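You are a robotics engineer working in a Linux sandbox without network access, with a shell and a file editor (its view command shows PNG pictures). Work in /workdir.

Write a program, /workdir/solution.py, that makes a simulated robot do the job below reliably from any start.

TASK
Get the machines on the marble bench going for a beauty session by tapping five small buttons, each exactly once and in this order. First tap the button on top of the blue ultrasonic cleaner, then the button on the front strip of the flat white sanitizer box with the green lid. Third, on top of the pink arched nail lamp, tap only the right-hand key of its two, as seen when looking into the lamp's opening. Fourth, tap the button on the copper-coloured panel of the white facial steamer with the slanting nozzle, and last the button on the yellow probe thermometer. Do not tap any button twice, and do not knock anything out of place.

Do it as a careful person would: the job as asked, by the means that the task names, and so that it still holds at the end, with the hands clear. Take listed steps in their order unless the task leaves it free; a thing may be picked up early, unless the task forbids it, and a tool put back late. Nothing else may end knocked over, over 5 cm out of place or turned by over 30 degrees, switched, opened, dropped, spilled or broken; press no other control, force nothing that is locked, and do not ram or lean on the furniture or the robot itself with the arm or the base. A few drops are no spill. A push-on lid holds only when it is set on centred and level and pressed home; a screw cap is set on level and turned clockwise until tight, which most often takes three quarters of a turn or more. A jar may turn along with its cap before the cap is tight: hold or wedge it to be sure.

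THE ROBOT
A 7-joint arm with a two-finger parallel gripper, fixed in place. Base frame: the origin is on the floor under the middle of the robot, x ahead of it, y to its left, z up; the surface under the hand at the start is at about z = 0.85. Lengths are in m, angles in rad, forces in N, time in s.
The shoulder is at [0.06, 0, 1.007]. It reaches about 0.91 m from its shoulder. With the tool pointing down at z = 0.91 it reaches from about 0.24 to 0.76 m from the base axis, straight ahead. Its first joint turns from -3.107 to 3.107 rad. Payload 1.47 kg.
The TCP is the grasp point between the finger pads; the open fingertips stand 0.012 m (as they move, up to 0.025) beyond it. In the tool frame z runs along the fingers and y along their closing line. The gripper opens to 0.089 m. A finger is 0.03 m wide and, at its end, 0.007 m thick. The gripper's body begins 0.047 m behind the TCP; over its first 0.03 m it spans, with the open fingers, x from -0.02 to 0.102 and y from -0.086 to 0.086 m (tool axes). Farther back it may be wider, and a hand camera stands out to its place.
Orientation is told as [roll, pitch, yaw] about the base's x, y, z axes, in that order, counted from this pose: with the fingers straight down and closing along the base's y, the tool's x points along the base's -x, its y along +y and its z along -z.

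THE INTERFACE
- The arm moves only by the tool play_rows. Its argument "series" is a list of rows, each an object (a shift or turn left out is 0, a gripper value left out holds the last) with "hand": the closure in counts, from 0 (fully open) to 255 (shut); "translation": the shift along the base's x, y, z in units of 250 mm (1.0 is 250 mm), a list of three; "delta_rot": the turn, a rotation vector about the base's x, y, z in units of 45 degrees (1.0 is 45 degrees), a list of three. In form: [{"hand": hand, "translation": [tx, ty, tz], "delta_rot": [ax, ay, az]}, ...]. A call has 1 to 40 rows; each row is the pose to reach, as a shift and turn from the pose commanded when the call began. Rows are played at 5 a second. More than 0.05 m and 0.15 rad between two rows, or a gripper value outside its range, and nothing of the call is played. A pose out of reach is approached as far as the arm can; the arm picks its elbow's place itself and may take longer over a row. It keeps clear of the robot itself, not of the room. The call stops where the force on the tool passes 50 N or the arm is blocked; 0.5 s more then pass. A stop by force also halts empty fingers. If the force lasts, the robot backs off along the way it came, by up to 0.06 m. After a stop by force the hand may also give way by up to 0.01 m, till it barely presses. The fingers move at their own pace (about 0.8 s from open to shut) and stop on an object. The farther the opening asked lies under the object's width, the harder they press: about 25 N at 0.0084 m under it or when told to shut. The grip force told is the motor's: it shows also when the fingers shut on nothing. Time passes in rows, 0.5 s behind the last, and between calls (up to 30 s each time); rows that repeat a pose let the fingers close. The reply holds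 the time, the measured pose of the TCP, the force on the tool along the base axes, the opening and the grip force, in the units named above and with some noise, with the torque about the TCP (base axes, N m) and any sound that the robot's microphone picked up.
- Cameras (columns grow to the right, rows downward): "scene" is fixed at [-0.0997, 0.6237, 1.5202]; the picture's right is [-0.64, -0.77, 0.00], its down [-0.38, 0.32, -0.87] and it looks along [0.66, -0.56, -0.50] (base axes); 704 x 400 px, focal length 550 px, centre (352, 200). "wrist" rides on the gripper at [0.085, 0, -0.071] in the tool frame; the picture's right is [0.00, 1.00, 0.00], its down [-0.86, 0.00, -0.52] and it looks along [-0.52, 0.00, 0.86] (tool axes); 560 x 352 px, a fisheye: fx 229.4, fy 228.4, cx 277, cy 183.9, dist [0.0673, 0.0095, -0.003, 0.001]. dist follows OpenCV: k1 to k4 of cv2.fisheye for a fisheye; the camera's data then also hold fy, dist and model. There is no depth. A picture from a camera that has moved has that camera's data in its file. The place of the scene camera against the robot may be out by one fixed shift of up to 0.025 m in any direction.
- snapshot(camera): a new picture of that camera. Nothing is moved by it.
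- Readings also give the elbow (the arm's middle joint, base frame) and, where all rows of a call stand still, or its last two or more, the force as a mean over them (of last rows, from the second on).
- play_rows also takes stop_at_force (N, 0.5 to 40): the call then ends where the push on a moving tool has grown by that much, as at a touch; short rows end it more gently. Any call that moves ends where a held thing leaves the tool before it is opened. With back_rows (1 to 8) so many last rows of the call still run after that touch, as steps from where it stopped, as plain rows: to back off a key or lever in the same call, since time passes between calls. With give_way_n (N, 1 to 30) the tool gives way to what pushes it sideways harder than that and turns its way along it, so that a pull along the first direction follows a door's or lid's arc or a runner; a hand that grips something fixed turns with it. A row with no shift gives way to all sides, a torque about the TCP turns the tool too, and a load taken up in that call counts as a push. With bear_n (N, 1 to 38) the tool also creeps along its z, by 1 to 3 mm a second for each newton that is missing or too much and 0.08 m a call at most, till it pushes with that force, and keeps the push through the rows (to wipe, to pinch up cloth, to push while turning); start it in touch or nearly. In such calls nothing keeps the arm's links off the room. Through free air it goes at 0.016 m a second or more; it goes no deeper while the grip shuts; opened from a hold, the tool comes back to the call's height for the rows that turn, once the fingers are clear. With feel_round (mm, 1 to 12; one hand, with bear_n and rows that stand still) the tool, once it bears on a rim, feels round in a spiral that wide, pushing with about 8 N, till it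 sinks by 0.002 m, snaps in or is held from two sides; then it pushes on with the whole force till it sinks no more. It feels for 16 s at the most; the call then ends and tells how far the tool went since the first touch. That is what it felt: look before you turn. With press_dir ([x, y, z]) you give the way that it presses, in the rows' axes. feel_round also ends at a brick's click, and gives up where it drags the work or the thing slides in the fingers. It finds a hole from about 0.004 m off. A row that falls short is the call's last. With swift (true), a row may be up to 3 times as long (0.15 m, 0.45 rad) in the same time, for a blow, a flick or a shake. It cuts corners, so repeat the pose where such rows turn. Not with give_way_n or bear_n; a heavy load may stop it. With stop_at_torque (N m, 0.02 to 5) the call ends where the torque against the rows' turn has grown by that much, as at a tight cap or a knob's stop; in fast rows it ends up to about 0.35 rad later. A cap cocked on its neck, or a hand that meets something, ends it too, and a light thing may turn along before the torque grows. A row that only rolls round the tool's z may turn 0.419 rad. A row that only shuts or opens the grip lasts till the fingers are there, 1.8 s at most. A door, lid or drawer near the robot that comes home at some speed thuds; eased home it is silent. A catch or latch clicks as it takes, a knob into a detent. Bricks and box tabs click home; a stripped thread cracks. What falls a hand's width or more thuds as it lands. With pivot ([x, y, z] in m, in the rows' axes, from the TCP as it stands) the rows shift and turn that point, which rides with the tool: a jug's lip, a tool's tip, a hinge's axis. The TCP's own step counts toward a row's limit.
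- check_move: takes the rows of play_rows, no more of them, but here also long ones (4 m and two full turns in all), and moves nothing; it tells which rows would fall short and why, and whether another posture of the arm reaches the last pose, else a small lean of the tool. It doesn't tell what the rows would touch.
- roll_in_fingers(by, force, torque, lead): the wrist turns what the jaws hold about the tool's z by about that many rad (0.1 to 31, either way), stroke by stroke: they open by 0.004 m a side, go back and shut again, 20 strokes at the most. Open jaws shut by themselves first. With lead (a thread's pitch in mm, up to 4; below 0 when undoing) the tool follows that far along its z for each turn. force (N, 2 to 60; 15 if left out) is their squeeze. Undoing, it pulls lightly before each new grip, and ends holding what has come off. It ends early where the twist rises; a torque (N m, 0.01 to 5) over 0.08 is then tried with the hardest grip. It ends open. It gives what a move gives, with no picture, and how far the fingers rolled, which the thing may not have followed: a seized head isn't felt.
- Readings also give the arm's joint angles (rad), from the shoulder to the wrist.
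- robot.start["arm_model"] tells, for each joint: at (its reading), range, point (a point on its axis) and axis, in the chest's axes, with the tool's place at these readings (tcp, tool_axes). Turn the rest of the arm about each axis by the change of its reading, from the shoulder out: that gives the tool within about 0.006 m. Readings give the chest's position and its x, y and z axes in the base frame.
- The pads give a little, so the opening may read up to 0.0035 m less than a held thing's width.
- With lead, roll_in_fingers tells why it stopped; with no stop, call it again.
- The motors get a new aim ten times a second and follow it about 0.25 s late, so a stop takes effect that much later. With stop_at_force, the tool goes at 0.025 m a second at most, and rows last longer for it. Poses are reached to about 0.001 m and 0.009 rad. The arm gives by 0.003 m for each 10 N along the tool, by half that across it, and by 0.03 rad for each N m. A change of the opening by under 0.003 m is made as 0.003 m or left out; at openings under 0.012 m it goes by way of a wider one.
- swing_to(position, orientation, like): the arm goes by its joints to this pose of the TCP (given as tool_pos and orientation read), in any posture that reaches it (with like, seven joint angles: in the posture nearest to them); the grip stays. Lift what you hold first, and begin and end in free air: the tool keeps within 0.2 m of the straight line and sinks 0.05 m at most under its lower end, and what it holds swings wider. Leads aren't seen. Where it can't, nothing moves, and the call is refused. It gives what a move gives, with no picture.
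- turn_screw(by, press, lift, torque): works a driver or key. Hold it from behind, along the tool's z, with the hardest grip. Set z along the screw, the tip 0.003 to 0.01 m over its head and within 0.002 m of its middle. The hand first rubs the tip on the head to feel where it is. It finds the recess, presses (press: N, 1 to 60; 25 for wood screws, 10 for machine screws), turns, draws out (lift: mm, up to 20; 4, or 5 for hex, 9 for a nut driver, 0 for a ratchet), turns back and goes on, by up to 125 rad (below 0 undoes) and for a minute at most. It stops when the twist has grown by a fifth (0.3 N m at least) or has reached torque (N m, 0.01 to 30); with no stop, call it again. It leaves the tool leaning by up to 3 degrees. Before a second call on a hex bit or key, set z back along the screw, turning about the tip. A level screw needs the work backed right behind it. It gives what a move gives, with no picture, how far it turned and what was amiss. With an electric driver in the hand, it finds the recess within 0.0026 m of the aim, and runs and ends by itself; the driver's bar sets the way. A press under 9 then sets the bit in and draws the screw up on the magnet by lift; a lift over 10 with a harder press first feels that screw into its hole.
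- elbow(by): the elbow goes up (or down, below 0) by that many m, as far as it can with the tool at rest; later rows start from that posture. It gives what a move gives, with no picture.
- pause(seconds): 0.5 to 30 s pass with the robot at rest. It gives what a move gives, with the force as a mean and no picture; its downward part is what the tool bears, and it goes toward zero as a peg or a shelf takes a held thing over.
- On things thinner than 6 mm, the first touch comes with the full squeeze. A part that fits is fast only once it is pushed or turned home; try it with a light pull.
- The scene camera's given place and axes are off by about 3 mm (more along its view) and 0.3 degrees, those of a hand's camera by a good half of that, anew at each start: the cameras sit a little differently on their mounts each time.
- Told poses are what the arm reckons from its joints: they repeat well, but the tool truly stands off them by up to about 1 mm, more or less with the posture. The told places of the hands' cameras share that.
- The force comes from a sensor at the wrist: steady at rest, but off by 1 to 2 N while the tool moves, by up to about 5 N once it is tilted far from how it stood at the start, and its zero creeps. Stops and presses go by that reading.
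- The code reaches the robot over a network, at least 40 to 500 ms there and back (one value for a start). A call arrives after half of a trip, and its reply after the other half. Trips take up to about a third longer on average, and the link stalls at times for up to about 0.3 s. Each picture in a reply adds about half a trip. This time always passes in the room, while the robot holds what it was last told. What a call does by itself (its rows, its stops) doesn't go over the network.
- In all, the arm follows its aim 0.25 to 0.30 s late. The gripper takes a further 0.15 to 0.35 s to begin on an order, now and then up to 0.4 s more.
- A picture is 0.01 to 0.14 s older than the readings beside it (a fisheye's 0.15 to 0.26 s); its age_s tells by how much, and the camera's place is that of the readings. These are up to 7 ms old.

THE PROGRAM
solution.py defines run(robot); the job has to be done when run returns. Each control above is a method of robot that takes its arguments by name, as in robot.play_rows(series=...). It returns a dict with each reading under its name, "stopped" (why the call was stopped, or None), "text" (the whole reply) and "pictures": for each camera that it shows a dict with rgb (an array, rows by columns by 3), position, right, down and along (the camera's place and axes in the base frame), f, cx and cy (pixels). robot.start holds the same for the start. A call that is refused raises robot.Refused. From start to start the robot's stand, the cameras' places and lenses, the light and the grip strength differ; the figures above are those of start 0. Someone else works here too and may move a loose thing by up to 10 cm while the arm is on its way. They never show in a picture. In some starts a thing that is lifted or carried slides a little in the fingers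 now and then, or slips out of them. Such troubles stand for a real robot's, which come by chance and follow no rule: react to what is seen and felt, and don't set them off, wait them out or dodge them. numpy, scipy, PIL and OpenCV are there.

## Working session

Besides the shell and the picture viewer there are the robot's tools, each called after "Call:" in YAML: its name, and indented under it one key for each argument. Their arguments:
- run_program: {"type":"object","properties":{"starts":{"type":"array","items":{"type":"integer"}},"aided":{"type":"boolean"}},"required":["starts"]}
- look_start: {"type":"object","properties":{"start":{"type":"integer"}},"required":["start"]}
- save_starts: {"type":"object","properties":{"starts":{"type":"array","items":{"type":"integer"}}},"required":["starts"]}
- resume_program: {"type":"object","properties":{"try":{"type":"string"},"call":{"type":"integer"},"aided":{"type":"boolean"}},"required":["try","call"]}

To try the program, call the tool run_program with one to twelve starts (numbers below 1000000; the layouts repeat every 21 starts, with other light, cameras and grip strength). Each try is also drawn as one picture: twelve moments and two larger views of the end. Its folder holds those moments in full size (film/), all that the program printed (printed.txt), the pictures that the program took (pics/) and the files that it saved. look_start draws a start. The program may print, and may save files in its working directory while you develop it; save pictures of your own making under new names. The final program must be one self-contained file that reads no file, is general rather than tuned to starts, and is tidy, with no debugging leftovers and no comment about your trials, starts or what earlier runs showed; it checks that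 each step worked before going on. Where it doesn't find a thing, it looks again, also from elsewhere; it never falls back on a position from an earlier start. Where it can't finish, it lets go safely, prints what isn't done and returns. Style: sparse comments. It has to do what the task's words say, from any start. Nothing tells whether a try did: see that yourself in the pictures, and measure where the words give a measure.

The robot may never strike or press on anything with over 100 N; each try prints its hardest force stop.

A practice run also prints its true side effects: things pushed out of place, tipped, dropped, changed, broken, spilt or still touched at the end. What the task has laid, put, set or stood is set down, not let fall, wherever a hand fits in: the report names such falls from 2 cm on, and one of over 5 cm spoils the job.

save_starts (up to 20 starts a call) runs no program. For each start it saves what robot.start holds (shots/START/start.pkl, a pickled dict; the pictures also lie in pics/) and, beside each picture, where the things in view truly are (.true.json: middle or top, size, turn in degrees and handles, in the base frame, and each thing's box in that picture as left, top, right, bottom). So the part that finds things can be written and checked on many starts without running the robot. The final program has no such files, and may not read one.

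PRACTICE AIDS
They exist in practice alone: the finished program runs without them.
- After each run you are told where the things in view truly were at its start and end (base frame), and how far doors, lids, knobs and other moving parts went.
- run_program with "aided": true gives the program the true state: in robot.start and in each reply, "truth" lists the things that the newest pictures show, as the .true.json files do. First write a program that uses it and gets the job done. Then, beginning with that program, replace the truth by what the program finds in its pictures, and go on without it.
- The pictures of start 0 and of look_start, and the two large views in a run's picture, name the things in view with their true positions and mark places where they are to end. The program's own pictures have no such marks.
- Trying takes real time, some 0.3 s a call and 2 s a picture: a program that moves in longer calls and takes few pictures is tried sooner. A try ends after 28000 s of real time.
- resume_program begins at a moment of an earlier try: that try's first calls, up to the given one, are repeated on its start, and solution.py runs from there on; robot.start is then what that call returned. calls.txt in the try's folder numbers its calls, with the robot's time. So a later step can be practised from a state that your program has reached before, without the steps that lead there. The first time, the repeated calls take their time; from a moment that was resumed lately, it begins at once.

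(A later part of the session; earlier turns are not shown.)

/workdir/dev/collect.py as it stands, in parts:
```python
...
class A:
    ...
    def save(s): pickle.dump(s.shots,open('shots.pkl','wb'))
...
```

```bash
cd /workdir && cat solution.py
```

```text
"""Tap the buttons of five machines on the bench, once each and in order."""
from contextlib import suppress
from dataclasses import dataclass
from typing import NamedTuple

import cv2
import numpy as np
from scipy.spatial.transform import Rotation

BENCH_Z = 0.85
UP = np.array([0.0, 0.0, 1.0])


# ---------------------------------------------------------------- machines
# A sketch is a list of convex coloured parts, painted in order. Its unit is mm, from the middle of
# the button's face: x to the machine's back, y to the left as seen from its front, z up.

def block(xs, ys, zs, colour):
    return np.array([(x, y, z) for x in xs for y in ys for z in zs], float), colour


def drum(x, y, radius, zs, colour):
    turn = np.linspace(0, 2 * np.pi, 24, endpoint=False)
    return np.array([(x + radius * np.cos(a), y + radius * np.sin(a), z) for a in turn for z in zs]), colour


def key(y, radius, colour):
    label = tuple(0.72 * c for c in colour)
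    return [drum(0, y, radius, (-5, 0), colour),
            block((-0.33 * radius, 0.33 * radius), (y - 0.6 * radius, y + 0.6 * radius), (0,), label)]


def display(xs, ys, ground, digits):
    return [block(xs, ys, (-4,), ground), block((xs[0] + 2.5, xs[1] - 2.5), (ys[0] + 4, ys[1] - 4), (-4,), digits)]


def on_front(parts):
    return [(points[:, ::-1] * (-1, 1, 1), colour) for points, colour in parts]


@dataclass
class Machine:
    name: str
    height: float             # of the button over the bench
    sketch: list
    sure: float               # the least fit of the sketch in a look from above
    sign: tuple               # middle and radius (mm) of what changes when the machine starts
    running: tuple            # the range of that sign's log contrast while the machine runs
    hand_yaw: float           # degrees from the machine's heading
    aim: tuple = (0, 0, 0)    # where the fingertips land (mm), clear of the lid or the bench
    faces_front: bool = False
    max_turn: int = 45        # degrees that it may be turned from facing the robot


MARBLE, WHITE, UNLIT = (150, 150, 150), (175, 175, 178), (55, 58, 60)

MACHINES = [
    Machine("ultrasonic cleaner", 0.107, [
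        block((-15, 131), (-32, 160), (-100, -5), (78, 107, 130)),
        block((-15, 131), (-36, 155), (-5,), (60, 101, 126)),
        block((20, 120), (-17, 142), (0,), (66, 80, 90)),
        block((16, 29), (-12, 26), (-2, 4), (64, 107, 138)),
        *display((-5, 15), (43, 87), (18, 47, 62), (85, 163, 185)),
        drum(5, 31, 2.5, (-4,), (46, 65, 80)),
        *key(0, 9, WHITE),
    ], sure=0.5, sign=((5, 31, -4), 2), running=(0.3, 2), hand_yaw=90, aim=(-2, 0, 0)),
    Machine("sanitizer box", 0.045, [
        block((14, 132), (-12, 182), (-43, 7), (115, 120, 110)),
        block((-9, 20), (-33, 181), (-43, -5), (172, 180, 184)),
        block((6, 12), (-32, 182), (-5,), (95, 100, 104)),
        block((16, 129), (-38, 182), (7, 19), (132, 162, 150)),
        *display((-6, 4), (51, 87), (53, 60, 72), (146, 153, 171)),
        drum(1, 35, 2.5, (-4,), UNLIT),
        *key(0, 8, (109, 137, 126)),
    ], sure=0.58, sign=((0, 35, -4), 2), running=(-0.05, 2), hand_yaw=90, aim=(-5, 0, 0)),
    Machine("nail lamp", 0.102, [
        block((-20, 108), (-57, 114), (-100, -45), (150, 131, 146)),
        block((-36,), (-63, 90), (-102, -29), (120, 108, 110)),
        block((-34, 102), (-67, 98), (-28, -20), (191, 177, 186)),
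        block((-48,), (-50, 72), (-40, -14), (110, 98, 102)),
        block((-25, 100), (-45, 76), (-13, -5), (183, 167, 172)),
        *display((46, 64), (2, 36), (49, 48, 54), (150, 159, 181)),
        drum(30, 20, 2.5, (-4,), UNLIT),
        *key(40, 8.5, (190, 190, 193)),
        *key(0, 8.5, (190, 190, 193)),      # the right-hand key
    ], sure=0.4, sign=((30, 20, -4), 2), running=(0.1, 2), hand_yaw=60),
    Machine("facial steamer", 0.023, [
        drum(65, 0, 54, (-20, 60), (165, 162, 160)),
        block((5, 14), (-20, 20), (-12, 30), (135, 92, 70)),
        *on_front([drum(19, 0, 2.5, (-4,), UNLIT), *key(0, 8.5, WHITE)]),
    ], sure=0.6, sign=((4, 0, 19), 2), running=(0.3, 2), hand_yaw=0, aim=(0, 0, 2), faces_front=True),
    Machine("thermometer", 0.018, [
        block((-1.5, 1.5), (-140, -53), (-11,), (95, 95, 98)),
        block((-13, 13), (-53, 14), (-17, -9), (142, 120, 50)),
        block((-11, 11), (-51, 13), (-5,), (142, 120, 50)),
        block((-7.5, 7.5), (-46, -16), (-5,), (115, 128, 110)),
        *key(0, 6.5, WHITE),
    ], sure=0.7, sign=((0, -31, -5), 6), running=(-2, -0.1), hand_yaw=0, max_turn=180),
]


# ---------------------------------------------------------------- seeing

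# Half the outline of the shut hand in the wrist picture, in pixels from its centre.
HAND_OUTLINE = np.array([(17, 17), (18, 40), (31, 41), (34, 80), (52, 88), (70, 118), (150, 126), (200, 170)])
LENS_FIELD = 1.2              # the usable radius, in focal lengths


class Sighting(NamedTuple):
    score: float
    place: np.ndarray
    heading: float


def best_first(sightings):
    return sorted(sightings, key=lambda sighting: -sighting.score)


def about_z(degrees):
    return Rotation.from_euler("z", degrees, degrees=True)


def features(rgb, valid, detail, cast=0.0):
    """Two hue channels and local contrast, at half the size. With `detail`, hue is local too."""
    def halve(image):
        return cv2.resize(image.astype(np.float32), None, fx=0.5, fy=0.5, interpolation=cv2.INTER_AREA)

    def blur(image, sigma):
        return cv2.GaussianBlur(image * valid, (0, 0), sigma) / (cv2.GaussianBlur(valid, (0, 0), sigma) + 1e-6)

    rgb, valid = halve(rgb), np.floor(halve(valid))
    log = np.log(np.dstack([blur(rgb[..., i], 0.9) for i in range(3)]) + 10) - cast
    light = 0.6 * log.mean(axis=2)
    hues = [log[..., 0] - log[..., 1], 0.7 * (log[..., 2] - log[..., 1])]
    if detail:
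        hues = [hue - blur(hue, 8) for hue in hues]
    return np.dstack([*hues, light - blur(light, 8 if detail else 3)]).astype(np.float32), valid


class View:
    """A wrist picture, in which sketches are matched on a level plane through the button."""

    def __init__(self, picture):
        self.picture = picture
        self.eye = np.asarray(picture["position"], float)
        self.axes = np.array([picture["right"], picture["down"], picture["along"]], float)
        self.rgb = np.asarray(picture["rgb"], np.float32)
        centre = np.array([picture["cx"], picture["cy"]])
        rows, columns = np.indices(self.rgb.shape[:2])
        self.clear = (np.hypot(columns - centre[0], rows - centre[1]) < LENS_FIELD * picture["f"]).astype(np.uint8)
        hand = np.vstack([HAND_OUTLINE, HAND_OUTLINE[::-1] * (-1, 1)]) + centre
        cv2.fillPoly(self.clear, [hand.astype(np.int32)], 0)
        self.cast = self.colour_cast()

    def colour_cast(self):
        """The commonest tint among the brighter pixels, which is the marble's."""
        log = np.log(cv2.blur(self.rgb, (5, 5))[self.clear > 0][::7] + 10)
        light = log.mean(axis=1)
        tints = (log - light[:, None])[light >= np.percentile(light, 40)]
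        cast = np.median(tints, axis=0)
        for _ in range(4):
            away = np.linalg.norm(tints - cast, axis=1)
            cast = tints[away <= np.median(away)].mean(axis=0)
        return cast

    def sample(self, points):
        local = (points - self.eye) @ self.axes.T
        aside = np.hypot(local[..., 0], local[..., 1]) + 1e-9
        angle = np.arctan2(aside, local[..., 2])
        scale = angle * np.polyval([*self.picture["dist"][::-1], 1], angle ** 2) / aside
        u = (self.picture["cx"] + self.picture["f"] * scale * local[..., 0]).astype(np.float32)
        v = (self.picture["cy"] + self.picture["fy"] * scale * local[..., 1]).astype(np.float32)
        return (cv2.remap(self.rgb, u, v, cv2.INTER_LINEAR, borderMode=cv2.BORDER_REPLICATE),
                cv2.remap(self.clear, u, v, cv2.INTER_NEAREST))

    def flatten(self, place, cells, step):
        ticks = (np.arange(4 * cells) - 2 * cells + 0.5) * step / 2
        x, y = np.meshgrid(ticks, ticks)
        return self.sample(place + np.dstack([x, y, np.zeros_like(x)]))

    def draw(self, machine, place, heading, cells, step, detail):
        """The sketch as flatten would show it: features, their mask and the mask's corner."""
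        canvas = np.full((4 * cells, 4 * cells, 3), MARBLE, np.uint8)
        cover = np.zeros(canvas.shape[:2], np.uint8)
        eye = self.eye - place
        for points, colour in machine.sketch:
            rays = about_z(heading).apply(points / 1000) - eye
            flat = eye[:2] - rays[:, :2] * eye[2] / np.minimum(rays[:, 2:], -0.01)
            outline = cv2.convexHull(np.round(16 * (flat * 2 / step + 2 * cells - 0.5)).astype(np.int32))
            cv2.fillConvexPoly(canvas, outline, colour, shift=4)
            cv2.fillConvexPoly(cover, outline, 1, shift=4)
        drawn, _ = features(canvas, np.ones_like(cover), detail)
        mask = cv2.dilate(cover[::2, ::2], np.ones((7, 7), np.uint8))
        mask &= cv2.circle(np.zeros_like(mask), (cells, cells), cells, 1, -1)
        x, y, w, h = cv2.boundingRect(mask)
        return drawn[y:y + h, x:x + w], mask[y:y + h, x:x + w].astype(np.float32), (x, y)

    def match(self, machine, place, headings, within, extent, step, detail=False):
        """For each heading, best first: the fit of the sketch's `extent`, up to `within` from `place`."""
        cells, slack = round(extent / step), round(within / step)
        seen, valid = features(*self.flatten(place, cells + slack, step), detail, self.cast)
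        if not valid[cells:-cells, cells:-cells].any():
            return [Sighting(0.0, place, headings[0])]
        seen *= valid[..., None]
        energy = (seen ** 2).sum(axis=2)
        fits = []
        for heading in headings:
            drawn, mask, (x, y) = self.draw(machine, place, heading, cells, step, detail)
            window = np.s_[y:y + mask.shape[0] + 2 * slack, x:x + mask.shape[1] + 2 * slack]
            weight = (drawn ** 2).sum(axis=2) * mask
            shared = cv2.matchTemplate(seen[window], drawn * mask[..., None], cv2.TM_CCORR)
            found = cv2.matchTemplate(energy[window], mask, cv2.TM_CCORR)
            wanted = np.maximum(cv2.matchTemplate(valid[window], weight, cv2.TM_CCORR), 0.6 * weight.sum())
            scores = 2 * shared / (found + wanted) * valid[cells:1 - cells, cells:1 - cells]
            _, score, _, (i, j) = cv2.minMaxLoc(scores)
            fits.append(Sighting(score, place + step * np.array([i - slack, j - slack, 0]), heading))
        return best_first(fits)

    def machine_near(self, machine, place, within):
        headings = [heading for heading in range(-180, 180, 15) if abs(heading) <= machine.max_turn]
        fits = [Sighting(0.0, place, 0)]
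        for rough in self.match(machine, place, headings, within, extent=0.18, step=0.004)[:4]:
            if rough.score > 0.4:
                nearby = rough.heading + np.arange(-9, 10, 3)
                fits += self.match(machine, rough.place, nearby, 0.045, extent=0.09, step=0.0015, detail=True)
        return best_first(fits)[0]

    def button_near(self, machine, sighting, within):
        return self.match(machine, sighting.place, [sighting.heading], within, extent=0.016, step=0.0006)[0]

    def shows_running(self, machine, place):
        whole = self.machine_near(machine, place, within=0.14)
        button = self.button_near(machine, whole, within=0.005)
        middle, radius = machine.sign
        sign = button.place + about_z(button.heading).apply(middle) / 1000
        light = np.log(self.flatten(sign, 9, radius / 3000)[0].mean(axis=2) + 10)
        contrast = light[12:24, 12:24].mean() - np.median(light)
        return whole.score > machine.sure and machine.running[0] < contrast < machine.running[1]


def cross_rays(eyes, places):
    """Where two lines of sight come closest, and by how much they miss each other."""
    ways = [place - eye for eye, place in zip(eyes, places)]
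    lengths = np.linalg.lstsq(np.column_stack([ways[0], -ways[1]]), eyes[1] - eyes[0], rcond=None)[0]
    first, second = (eye + length * way for eye, length, way in zip(eyes, lengths, ways))
    return (first + second) / 2, np.linalg.norm(first - second)


# ---------------------------------------------------------------- moving

SHOULDER = np.array([0.06, 0.0, 1.007])
FINGERS_DOWN = Rotation.from_euler("y", np.pi)
TIP_LENGTH, TIP_HALF_WIDTH = 0.025, 0.015
WRIST_BACK, WRIST_ASIDE, WRIST_REACH = 0.247, 0.076, 0.622
TRAVEL_Z = BENCH_Z + 0.195
SHUT = 255
ELBOW_UP = [-0.6, 0.0, 0.0, 1.4, 0.0, 1.4, 2.5]


class Unfinished(Exception):
    pass


def attitude(yaw, lean):
    return Rotation.from_euler("ZY", [yaw, -lean], degrees=True)


def in_reach(position, turn):
    """Whether the arm gets there with its elbow still well bent."""
    fingers = turn.apply(-UP)
    wrist = position - WRIST_BACK * fingers - SHOULDER
    along = wrist @ fingers
    return np.hypot(along, np.linalg.norm(wrist - along * fingers) - WRIST_ASIDE) < WRIST_REACH


class Arm:
    def __init__(self, robot):
        self.robot = robot
        self.reading = robot.start
        self.clicks = 0

    @property
    def position(self):
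        return np.array(self.reading["tool_pos"])

    @property
    def turn(self):
        return Rotation.from_euler("xyz", self.reading["orientation"])

    @property
    def force(self):
        return np.array(self.reading["ft_force"])

    def play(self, shifts, turns=None, **options):
        turns = np.zeros_like(shifts) if turns is None else turns
        rows = [{"hand": SHUT, "translation": (shift / 0.25).tolist(), "delta_rot": (turn / (np.pi / 4)).tolist()}
                for shift, turn in zip(shifts, turns)]
        self.reading = self.robot.play_rows(series=rows, **options)
        self.clicks += str(self.reading.get("heard")).count("click")

    def move(self, position, turn, **options):
        shift, rotation = position - self.position, (turn * self.turn.inv()).as_rotvec()
        steps = int(max(np.linalg.norm(shift) / 0.045, np.linalg.norm(rotation) / 0.14)) + 1
        parts = np.append(np.arange(1, steps + 1) / steps, 1)
        self.play(np.outer(parts, shift), np.outer(parts, rotation), **options)
        return not self.reading["stopped"] and np.linalg.norm(position - self.position) < 0.005

    def creep(self, position, turn):
        return self.move(position, turn, stop_at_force=6)

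    def travel(self, position, turn):
        self.move(position, turn)
        if self.reading["stopped"]:
            raise Unfinished(f"the arm was stopped on its way: {self.reading['stopped']}")

    def swing(self, position, turn):
        self.reading = self.robot.swing_to(position=list(position), orientation=turn.as_euler("xyz").tolist(),
                                           like=ELBOW_UP)
        self.play(np.zeros((1, 3)))

    def lift(self):
        if self.position[2] < TRAVEL_Z - 0.01:
            self.move(np.append(self.position[:2], TRAVEL_Z), self.turn)

    def look(self):
        return View(self.robot.snapshot(camera="wrist")["pictures"]["wrist"])


class Touch(NamedTuple):
    """The pose in which the shut fingertips meet a button, and the way to press it."""
    position: np.ndarray
    turn: Rotation
    way: np.ndarray


def plan_touch(machine, sighting):
    heading = sighting.heading if machine.max_turn < 180 else 0
    x, y, _ = sighting.place - SHOULDER
    least_yaw = np.degrees(np.arctan2(y, x)) + 15      # the wrist's last joint ends there
    if machine.faces_front:
        way, leans, edge = about_z(heading).apply([1, 0, 0]), (15, 20, 25), -TIP_HALF_WIDTH
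    else:
        way, leans, edge = -UP, (0, 15, 20, 25, 30, 35), TIP_HALF_WIDTH
    spot = sighting.place + about_z(heading).apply(machine.aim) / 1000
    for give in (0, 20, 40):
        for lean in leans:
            turn = attitude(max(heading + machine.hand_yaw - give, least_yaw), lean)
            position = spot - (turn * FINGERS_DOWN).apply([edge if lean else 0, 0, TIP_LENGTH])
            if in_reach(position, turn):
                return Touch(position, turn, way)
    return None


# ---------------------------------------------------------------- the job

LOOKOUTS = [((0.42, -0.25, 1.2), 0, 25), ((0.44, 0.02, 1.2), 25, 25), ((0.45, 0.28, 1.2), 50, 25)]
OTHER_LOOKOUTS = [((0.42, 0.42, 1.17), 65, 10), ((0.47, 0.14, 1.17), 35, 10),
                  ((0.47, -0.14, 1.17), 0, 10), ((0.42, -0.42, 1.17), -25, 10)]
HINT = 0.7                    # the share of a sure fit that is worth a closer look
BUTTON_SURE = 0.75
PRESS_STEP = 0.002
RELEASE_MM = [0.7, 1.4, 0, -3, -10, -26]      # follow through past the click, then draw back


@dataclass
class Bench:
    z: float
    views: list


def survey(arm, lookouts):
    views = []
    for position, yaw, lean in lookouts:
        arm.travel(np.array(position), attitude(yaw, lean))
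        views.append(arm.look())
    return views


def candidates(machine, bench):
    """The likeliest places of a machine in the survey pictures."""
    fits = [view.machine_near(machine, np.array([x, view.eye[1] + aside, bench.z + machine.height]), within=0.11)
            for view in bench.views for x in (0.49, 0.69) for aside in (-0.3, -0.1, 0.1, 0.3)]
    places = []
    for fit in best_first(fits):
        is_new = all(np.linalg.norm(fit.place - other.place) > 0.08 for other in places)
        if is_new and fit.score > HINT * machine.sure and plan_touch(machine, fit):
            places.append(fit)
    return places[:3]


def look_from_above(arm, machine, touch):
    position = touch.position + touch.turn.apply([0, 0.05, 0]) - (0.05 * touch.way if machine.faces_front else 0)
    position[2] = max(position[2] + 0.09, TRAVEL_Z)
    for _ in range(10):
        if not in_reach(position, touch.turn):
            position[:2] *= 0.99
    arm.travel(position, touch.turn)
    return arm.look()


def look_closely(arm, machine, touch):
    offset = 0.075 * UP - 0.02 * touch.way if machine.faces_front else 0.037 * UP
    return arm.look() if arm.creep(touch.position + offset, touch.turn) else None


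def home_in(arm, machine, guess):
    """Hover over the button and give its sighting, once a far and a near look agree on it."""
    for _ in range(4):
        far = look_from_above(arm, machine, plan_touch(machine, guess))
        whole = far.machine_near(machine, guess.place, within=0.14)
        first = far.button_near(machine, whole, within=0.005)
        if whole.score < HINT * machine.sure or not plan_touch(machine, first):
            return None
        off_centre = np.linalg.norm(first.place - guess.place) > 0.03
        guess = first
        if off_centre:
            continue
        if whole.score < machine.sure or first.score < BUTTON_SURE:
            return None
        near = look_closely(arm, machine, plan_touch(machine, first))
        if near is None:
            continue
        second = near.button_near(machine, first, within=0.015)
        if second.score < BUTTON_SURE or not plan_touch(machine, second):
            continue
        if np.linalg.norm(second.place - first.place) < 0.005:
            return second
        crossing, miss = cross_rays([far.eye, near.eye], [first.place, second.place])
        if miss < 0.002 and abs(crossing[2] - first.place[2]) < 0.05:
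            other_height = first._replace(place=crossing)
            guess = other_height if plan_touch(machine, other_height) else guess
    arm.lift()
    return None


def find(arm, machine, bench, guesses):
    """Start from the guesses or the last survey; failing that, survey anew from other places."""
    for lookouts in (None, OTHER_LOOKOUTS, LOOKOUTS):
        if lookouts:
            bench.views, guesses = survey(arm, lookouts), None
        for guess in guesses or candidates(machine, bench):
            button = home_in(arm, machine, guess)
            if button:
                bench.z = button.place[2] - machine.height
                return button
    raise Unfinished(f"the {machine.name} was not found within reach")


def tap(arm, machine, touch):
    """Press in short steps, so that the button cannot bounce, until it clicks or clearly resists."""
    hover = arm.position
    gaps = (0.02, 2 * PRESS_STEP) if machine.faces_front else (2 * PRESS_STEP,)
    rest, clicks, pushes = arm.force, arm.clicks, 0
    if not all(arm.creep(touch.position - gap * touch.way, touch.turn) for gap in gaps):
        arm.move(hover, touch.turn)
        return
    for _ in range(12):
        push = (rest - arm.force) @ touch.way
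        pushes += push > 1.5
        if arm.clicks > clicks or push > 10 or pushes > 4:
            break
        arm.play(np.outer([1 / 3, 2 / 3, 1], PRESS_STEP * touch.way))
    arm.play(np.outer(RELEASE_MM, touch.way / 1000))


def start_machine(arm, machine, bench):
    """A tap is repeated only if there was neither a click nor a sign of the machine running."""
    guesses = None
    for _ in range(3):
        button = find(arm, machine, bench, guesses)
        touch, clicks_before = plan_touch(machine, button), arm.clicks
        tap(arm, machine, touch)
        running = look_from_above(arm, machine, touch).shows_running(machine, button.place)
        clicks = arm.clicks - clicks_before
        if clicks or running:
            print(f"Tapped the {machine.name} (clicks heard: {clicks}, seen running: {'yes' if running else 'no'}).")
            return
        guesses = [button]
    raise Unfinished(f"the button of the {machine.name} did not respond")


def get_ready(arm):
    for position, yaw, lean in LOOKOUTS + OTHER_LOOKOUTS:
        with suppress(arm.robot.Refused):
            return arm.swing(position, attitude(yaw, lean))
    raise Unfinished("the arm cannot take up its working posture")


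def run(robot):
    arm, waiting = Arm(robot), list(MACHINES)
    try:
        get_ready(arm)
        bench = Bench(BENCH_Z, survey(arm, LOOKOUTS))
        while waiting:
            start_machine(arm, waiting[0], bench)
            waiting.pop(0)
    except (Unfinished, robot.Refused) as trouble:
        print(f"Stopped: {trouble}. Not done: {', '.join(machine.name for machine in waiting)}.")
    with suppress(robot.Refused):
        arm.lift()
```

```bash
cd /workdir && python - <<'E'
from PIL import Image, ImageDraw
import glob
fs=sorted(glob.glob('runs/016_start840018/film/*.png'))
im=Image.open(fs[0]); print(im.size)
W,H=im.size
out=Image.new('RGB',(6*260,2*520))
for i,f in enumerate(fs):
    im=Image.open(f).convert('RGB')
    c=im.crop((int(.32*W),int(.44*H),int(.48*W),H)).resize((260,520),Image.LANCZOS)
    ImageDraw.Draw(c).text((4,4),f.split('/')[-1],fill=(255,255,0))
    out.paste(c,((i%6)*260,(i//6)*520))
out.save('/tmp/displays.png')
E
```

```text
(640, 400)
```

View /tmp/displays.png

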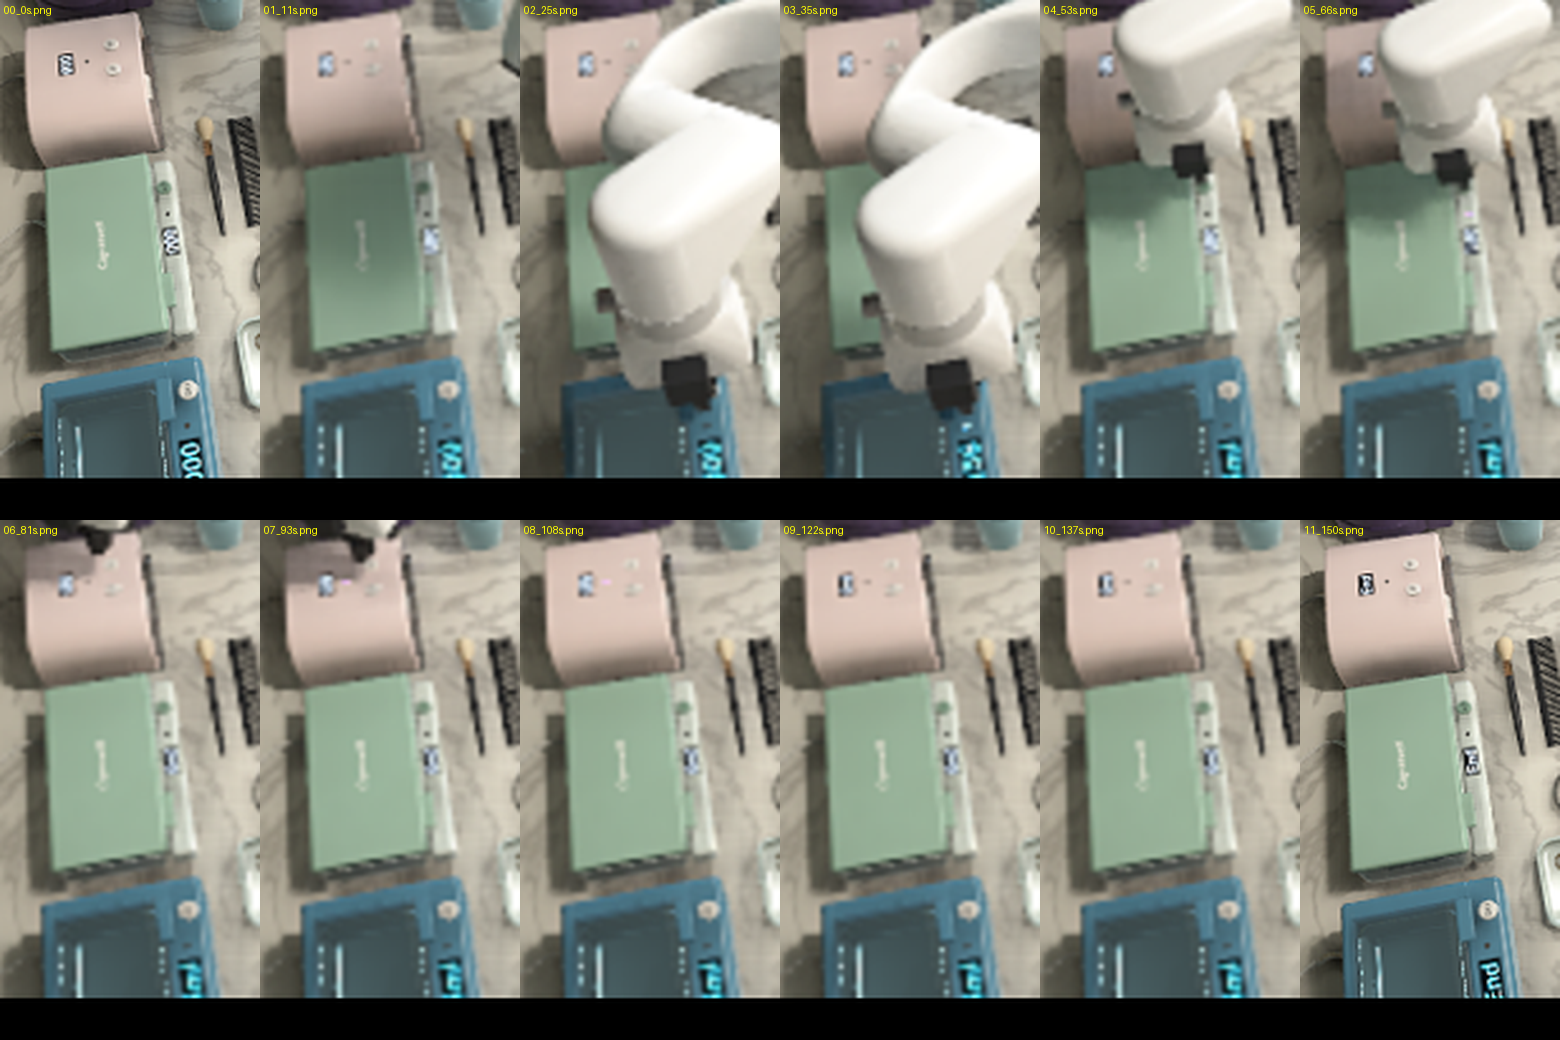

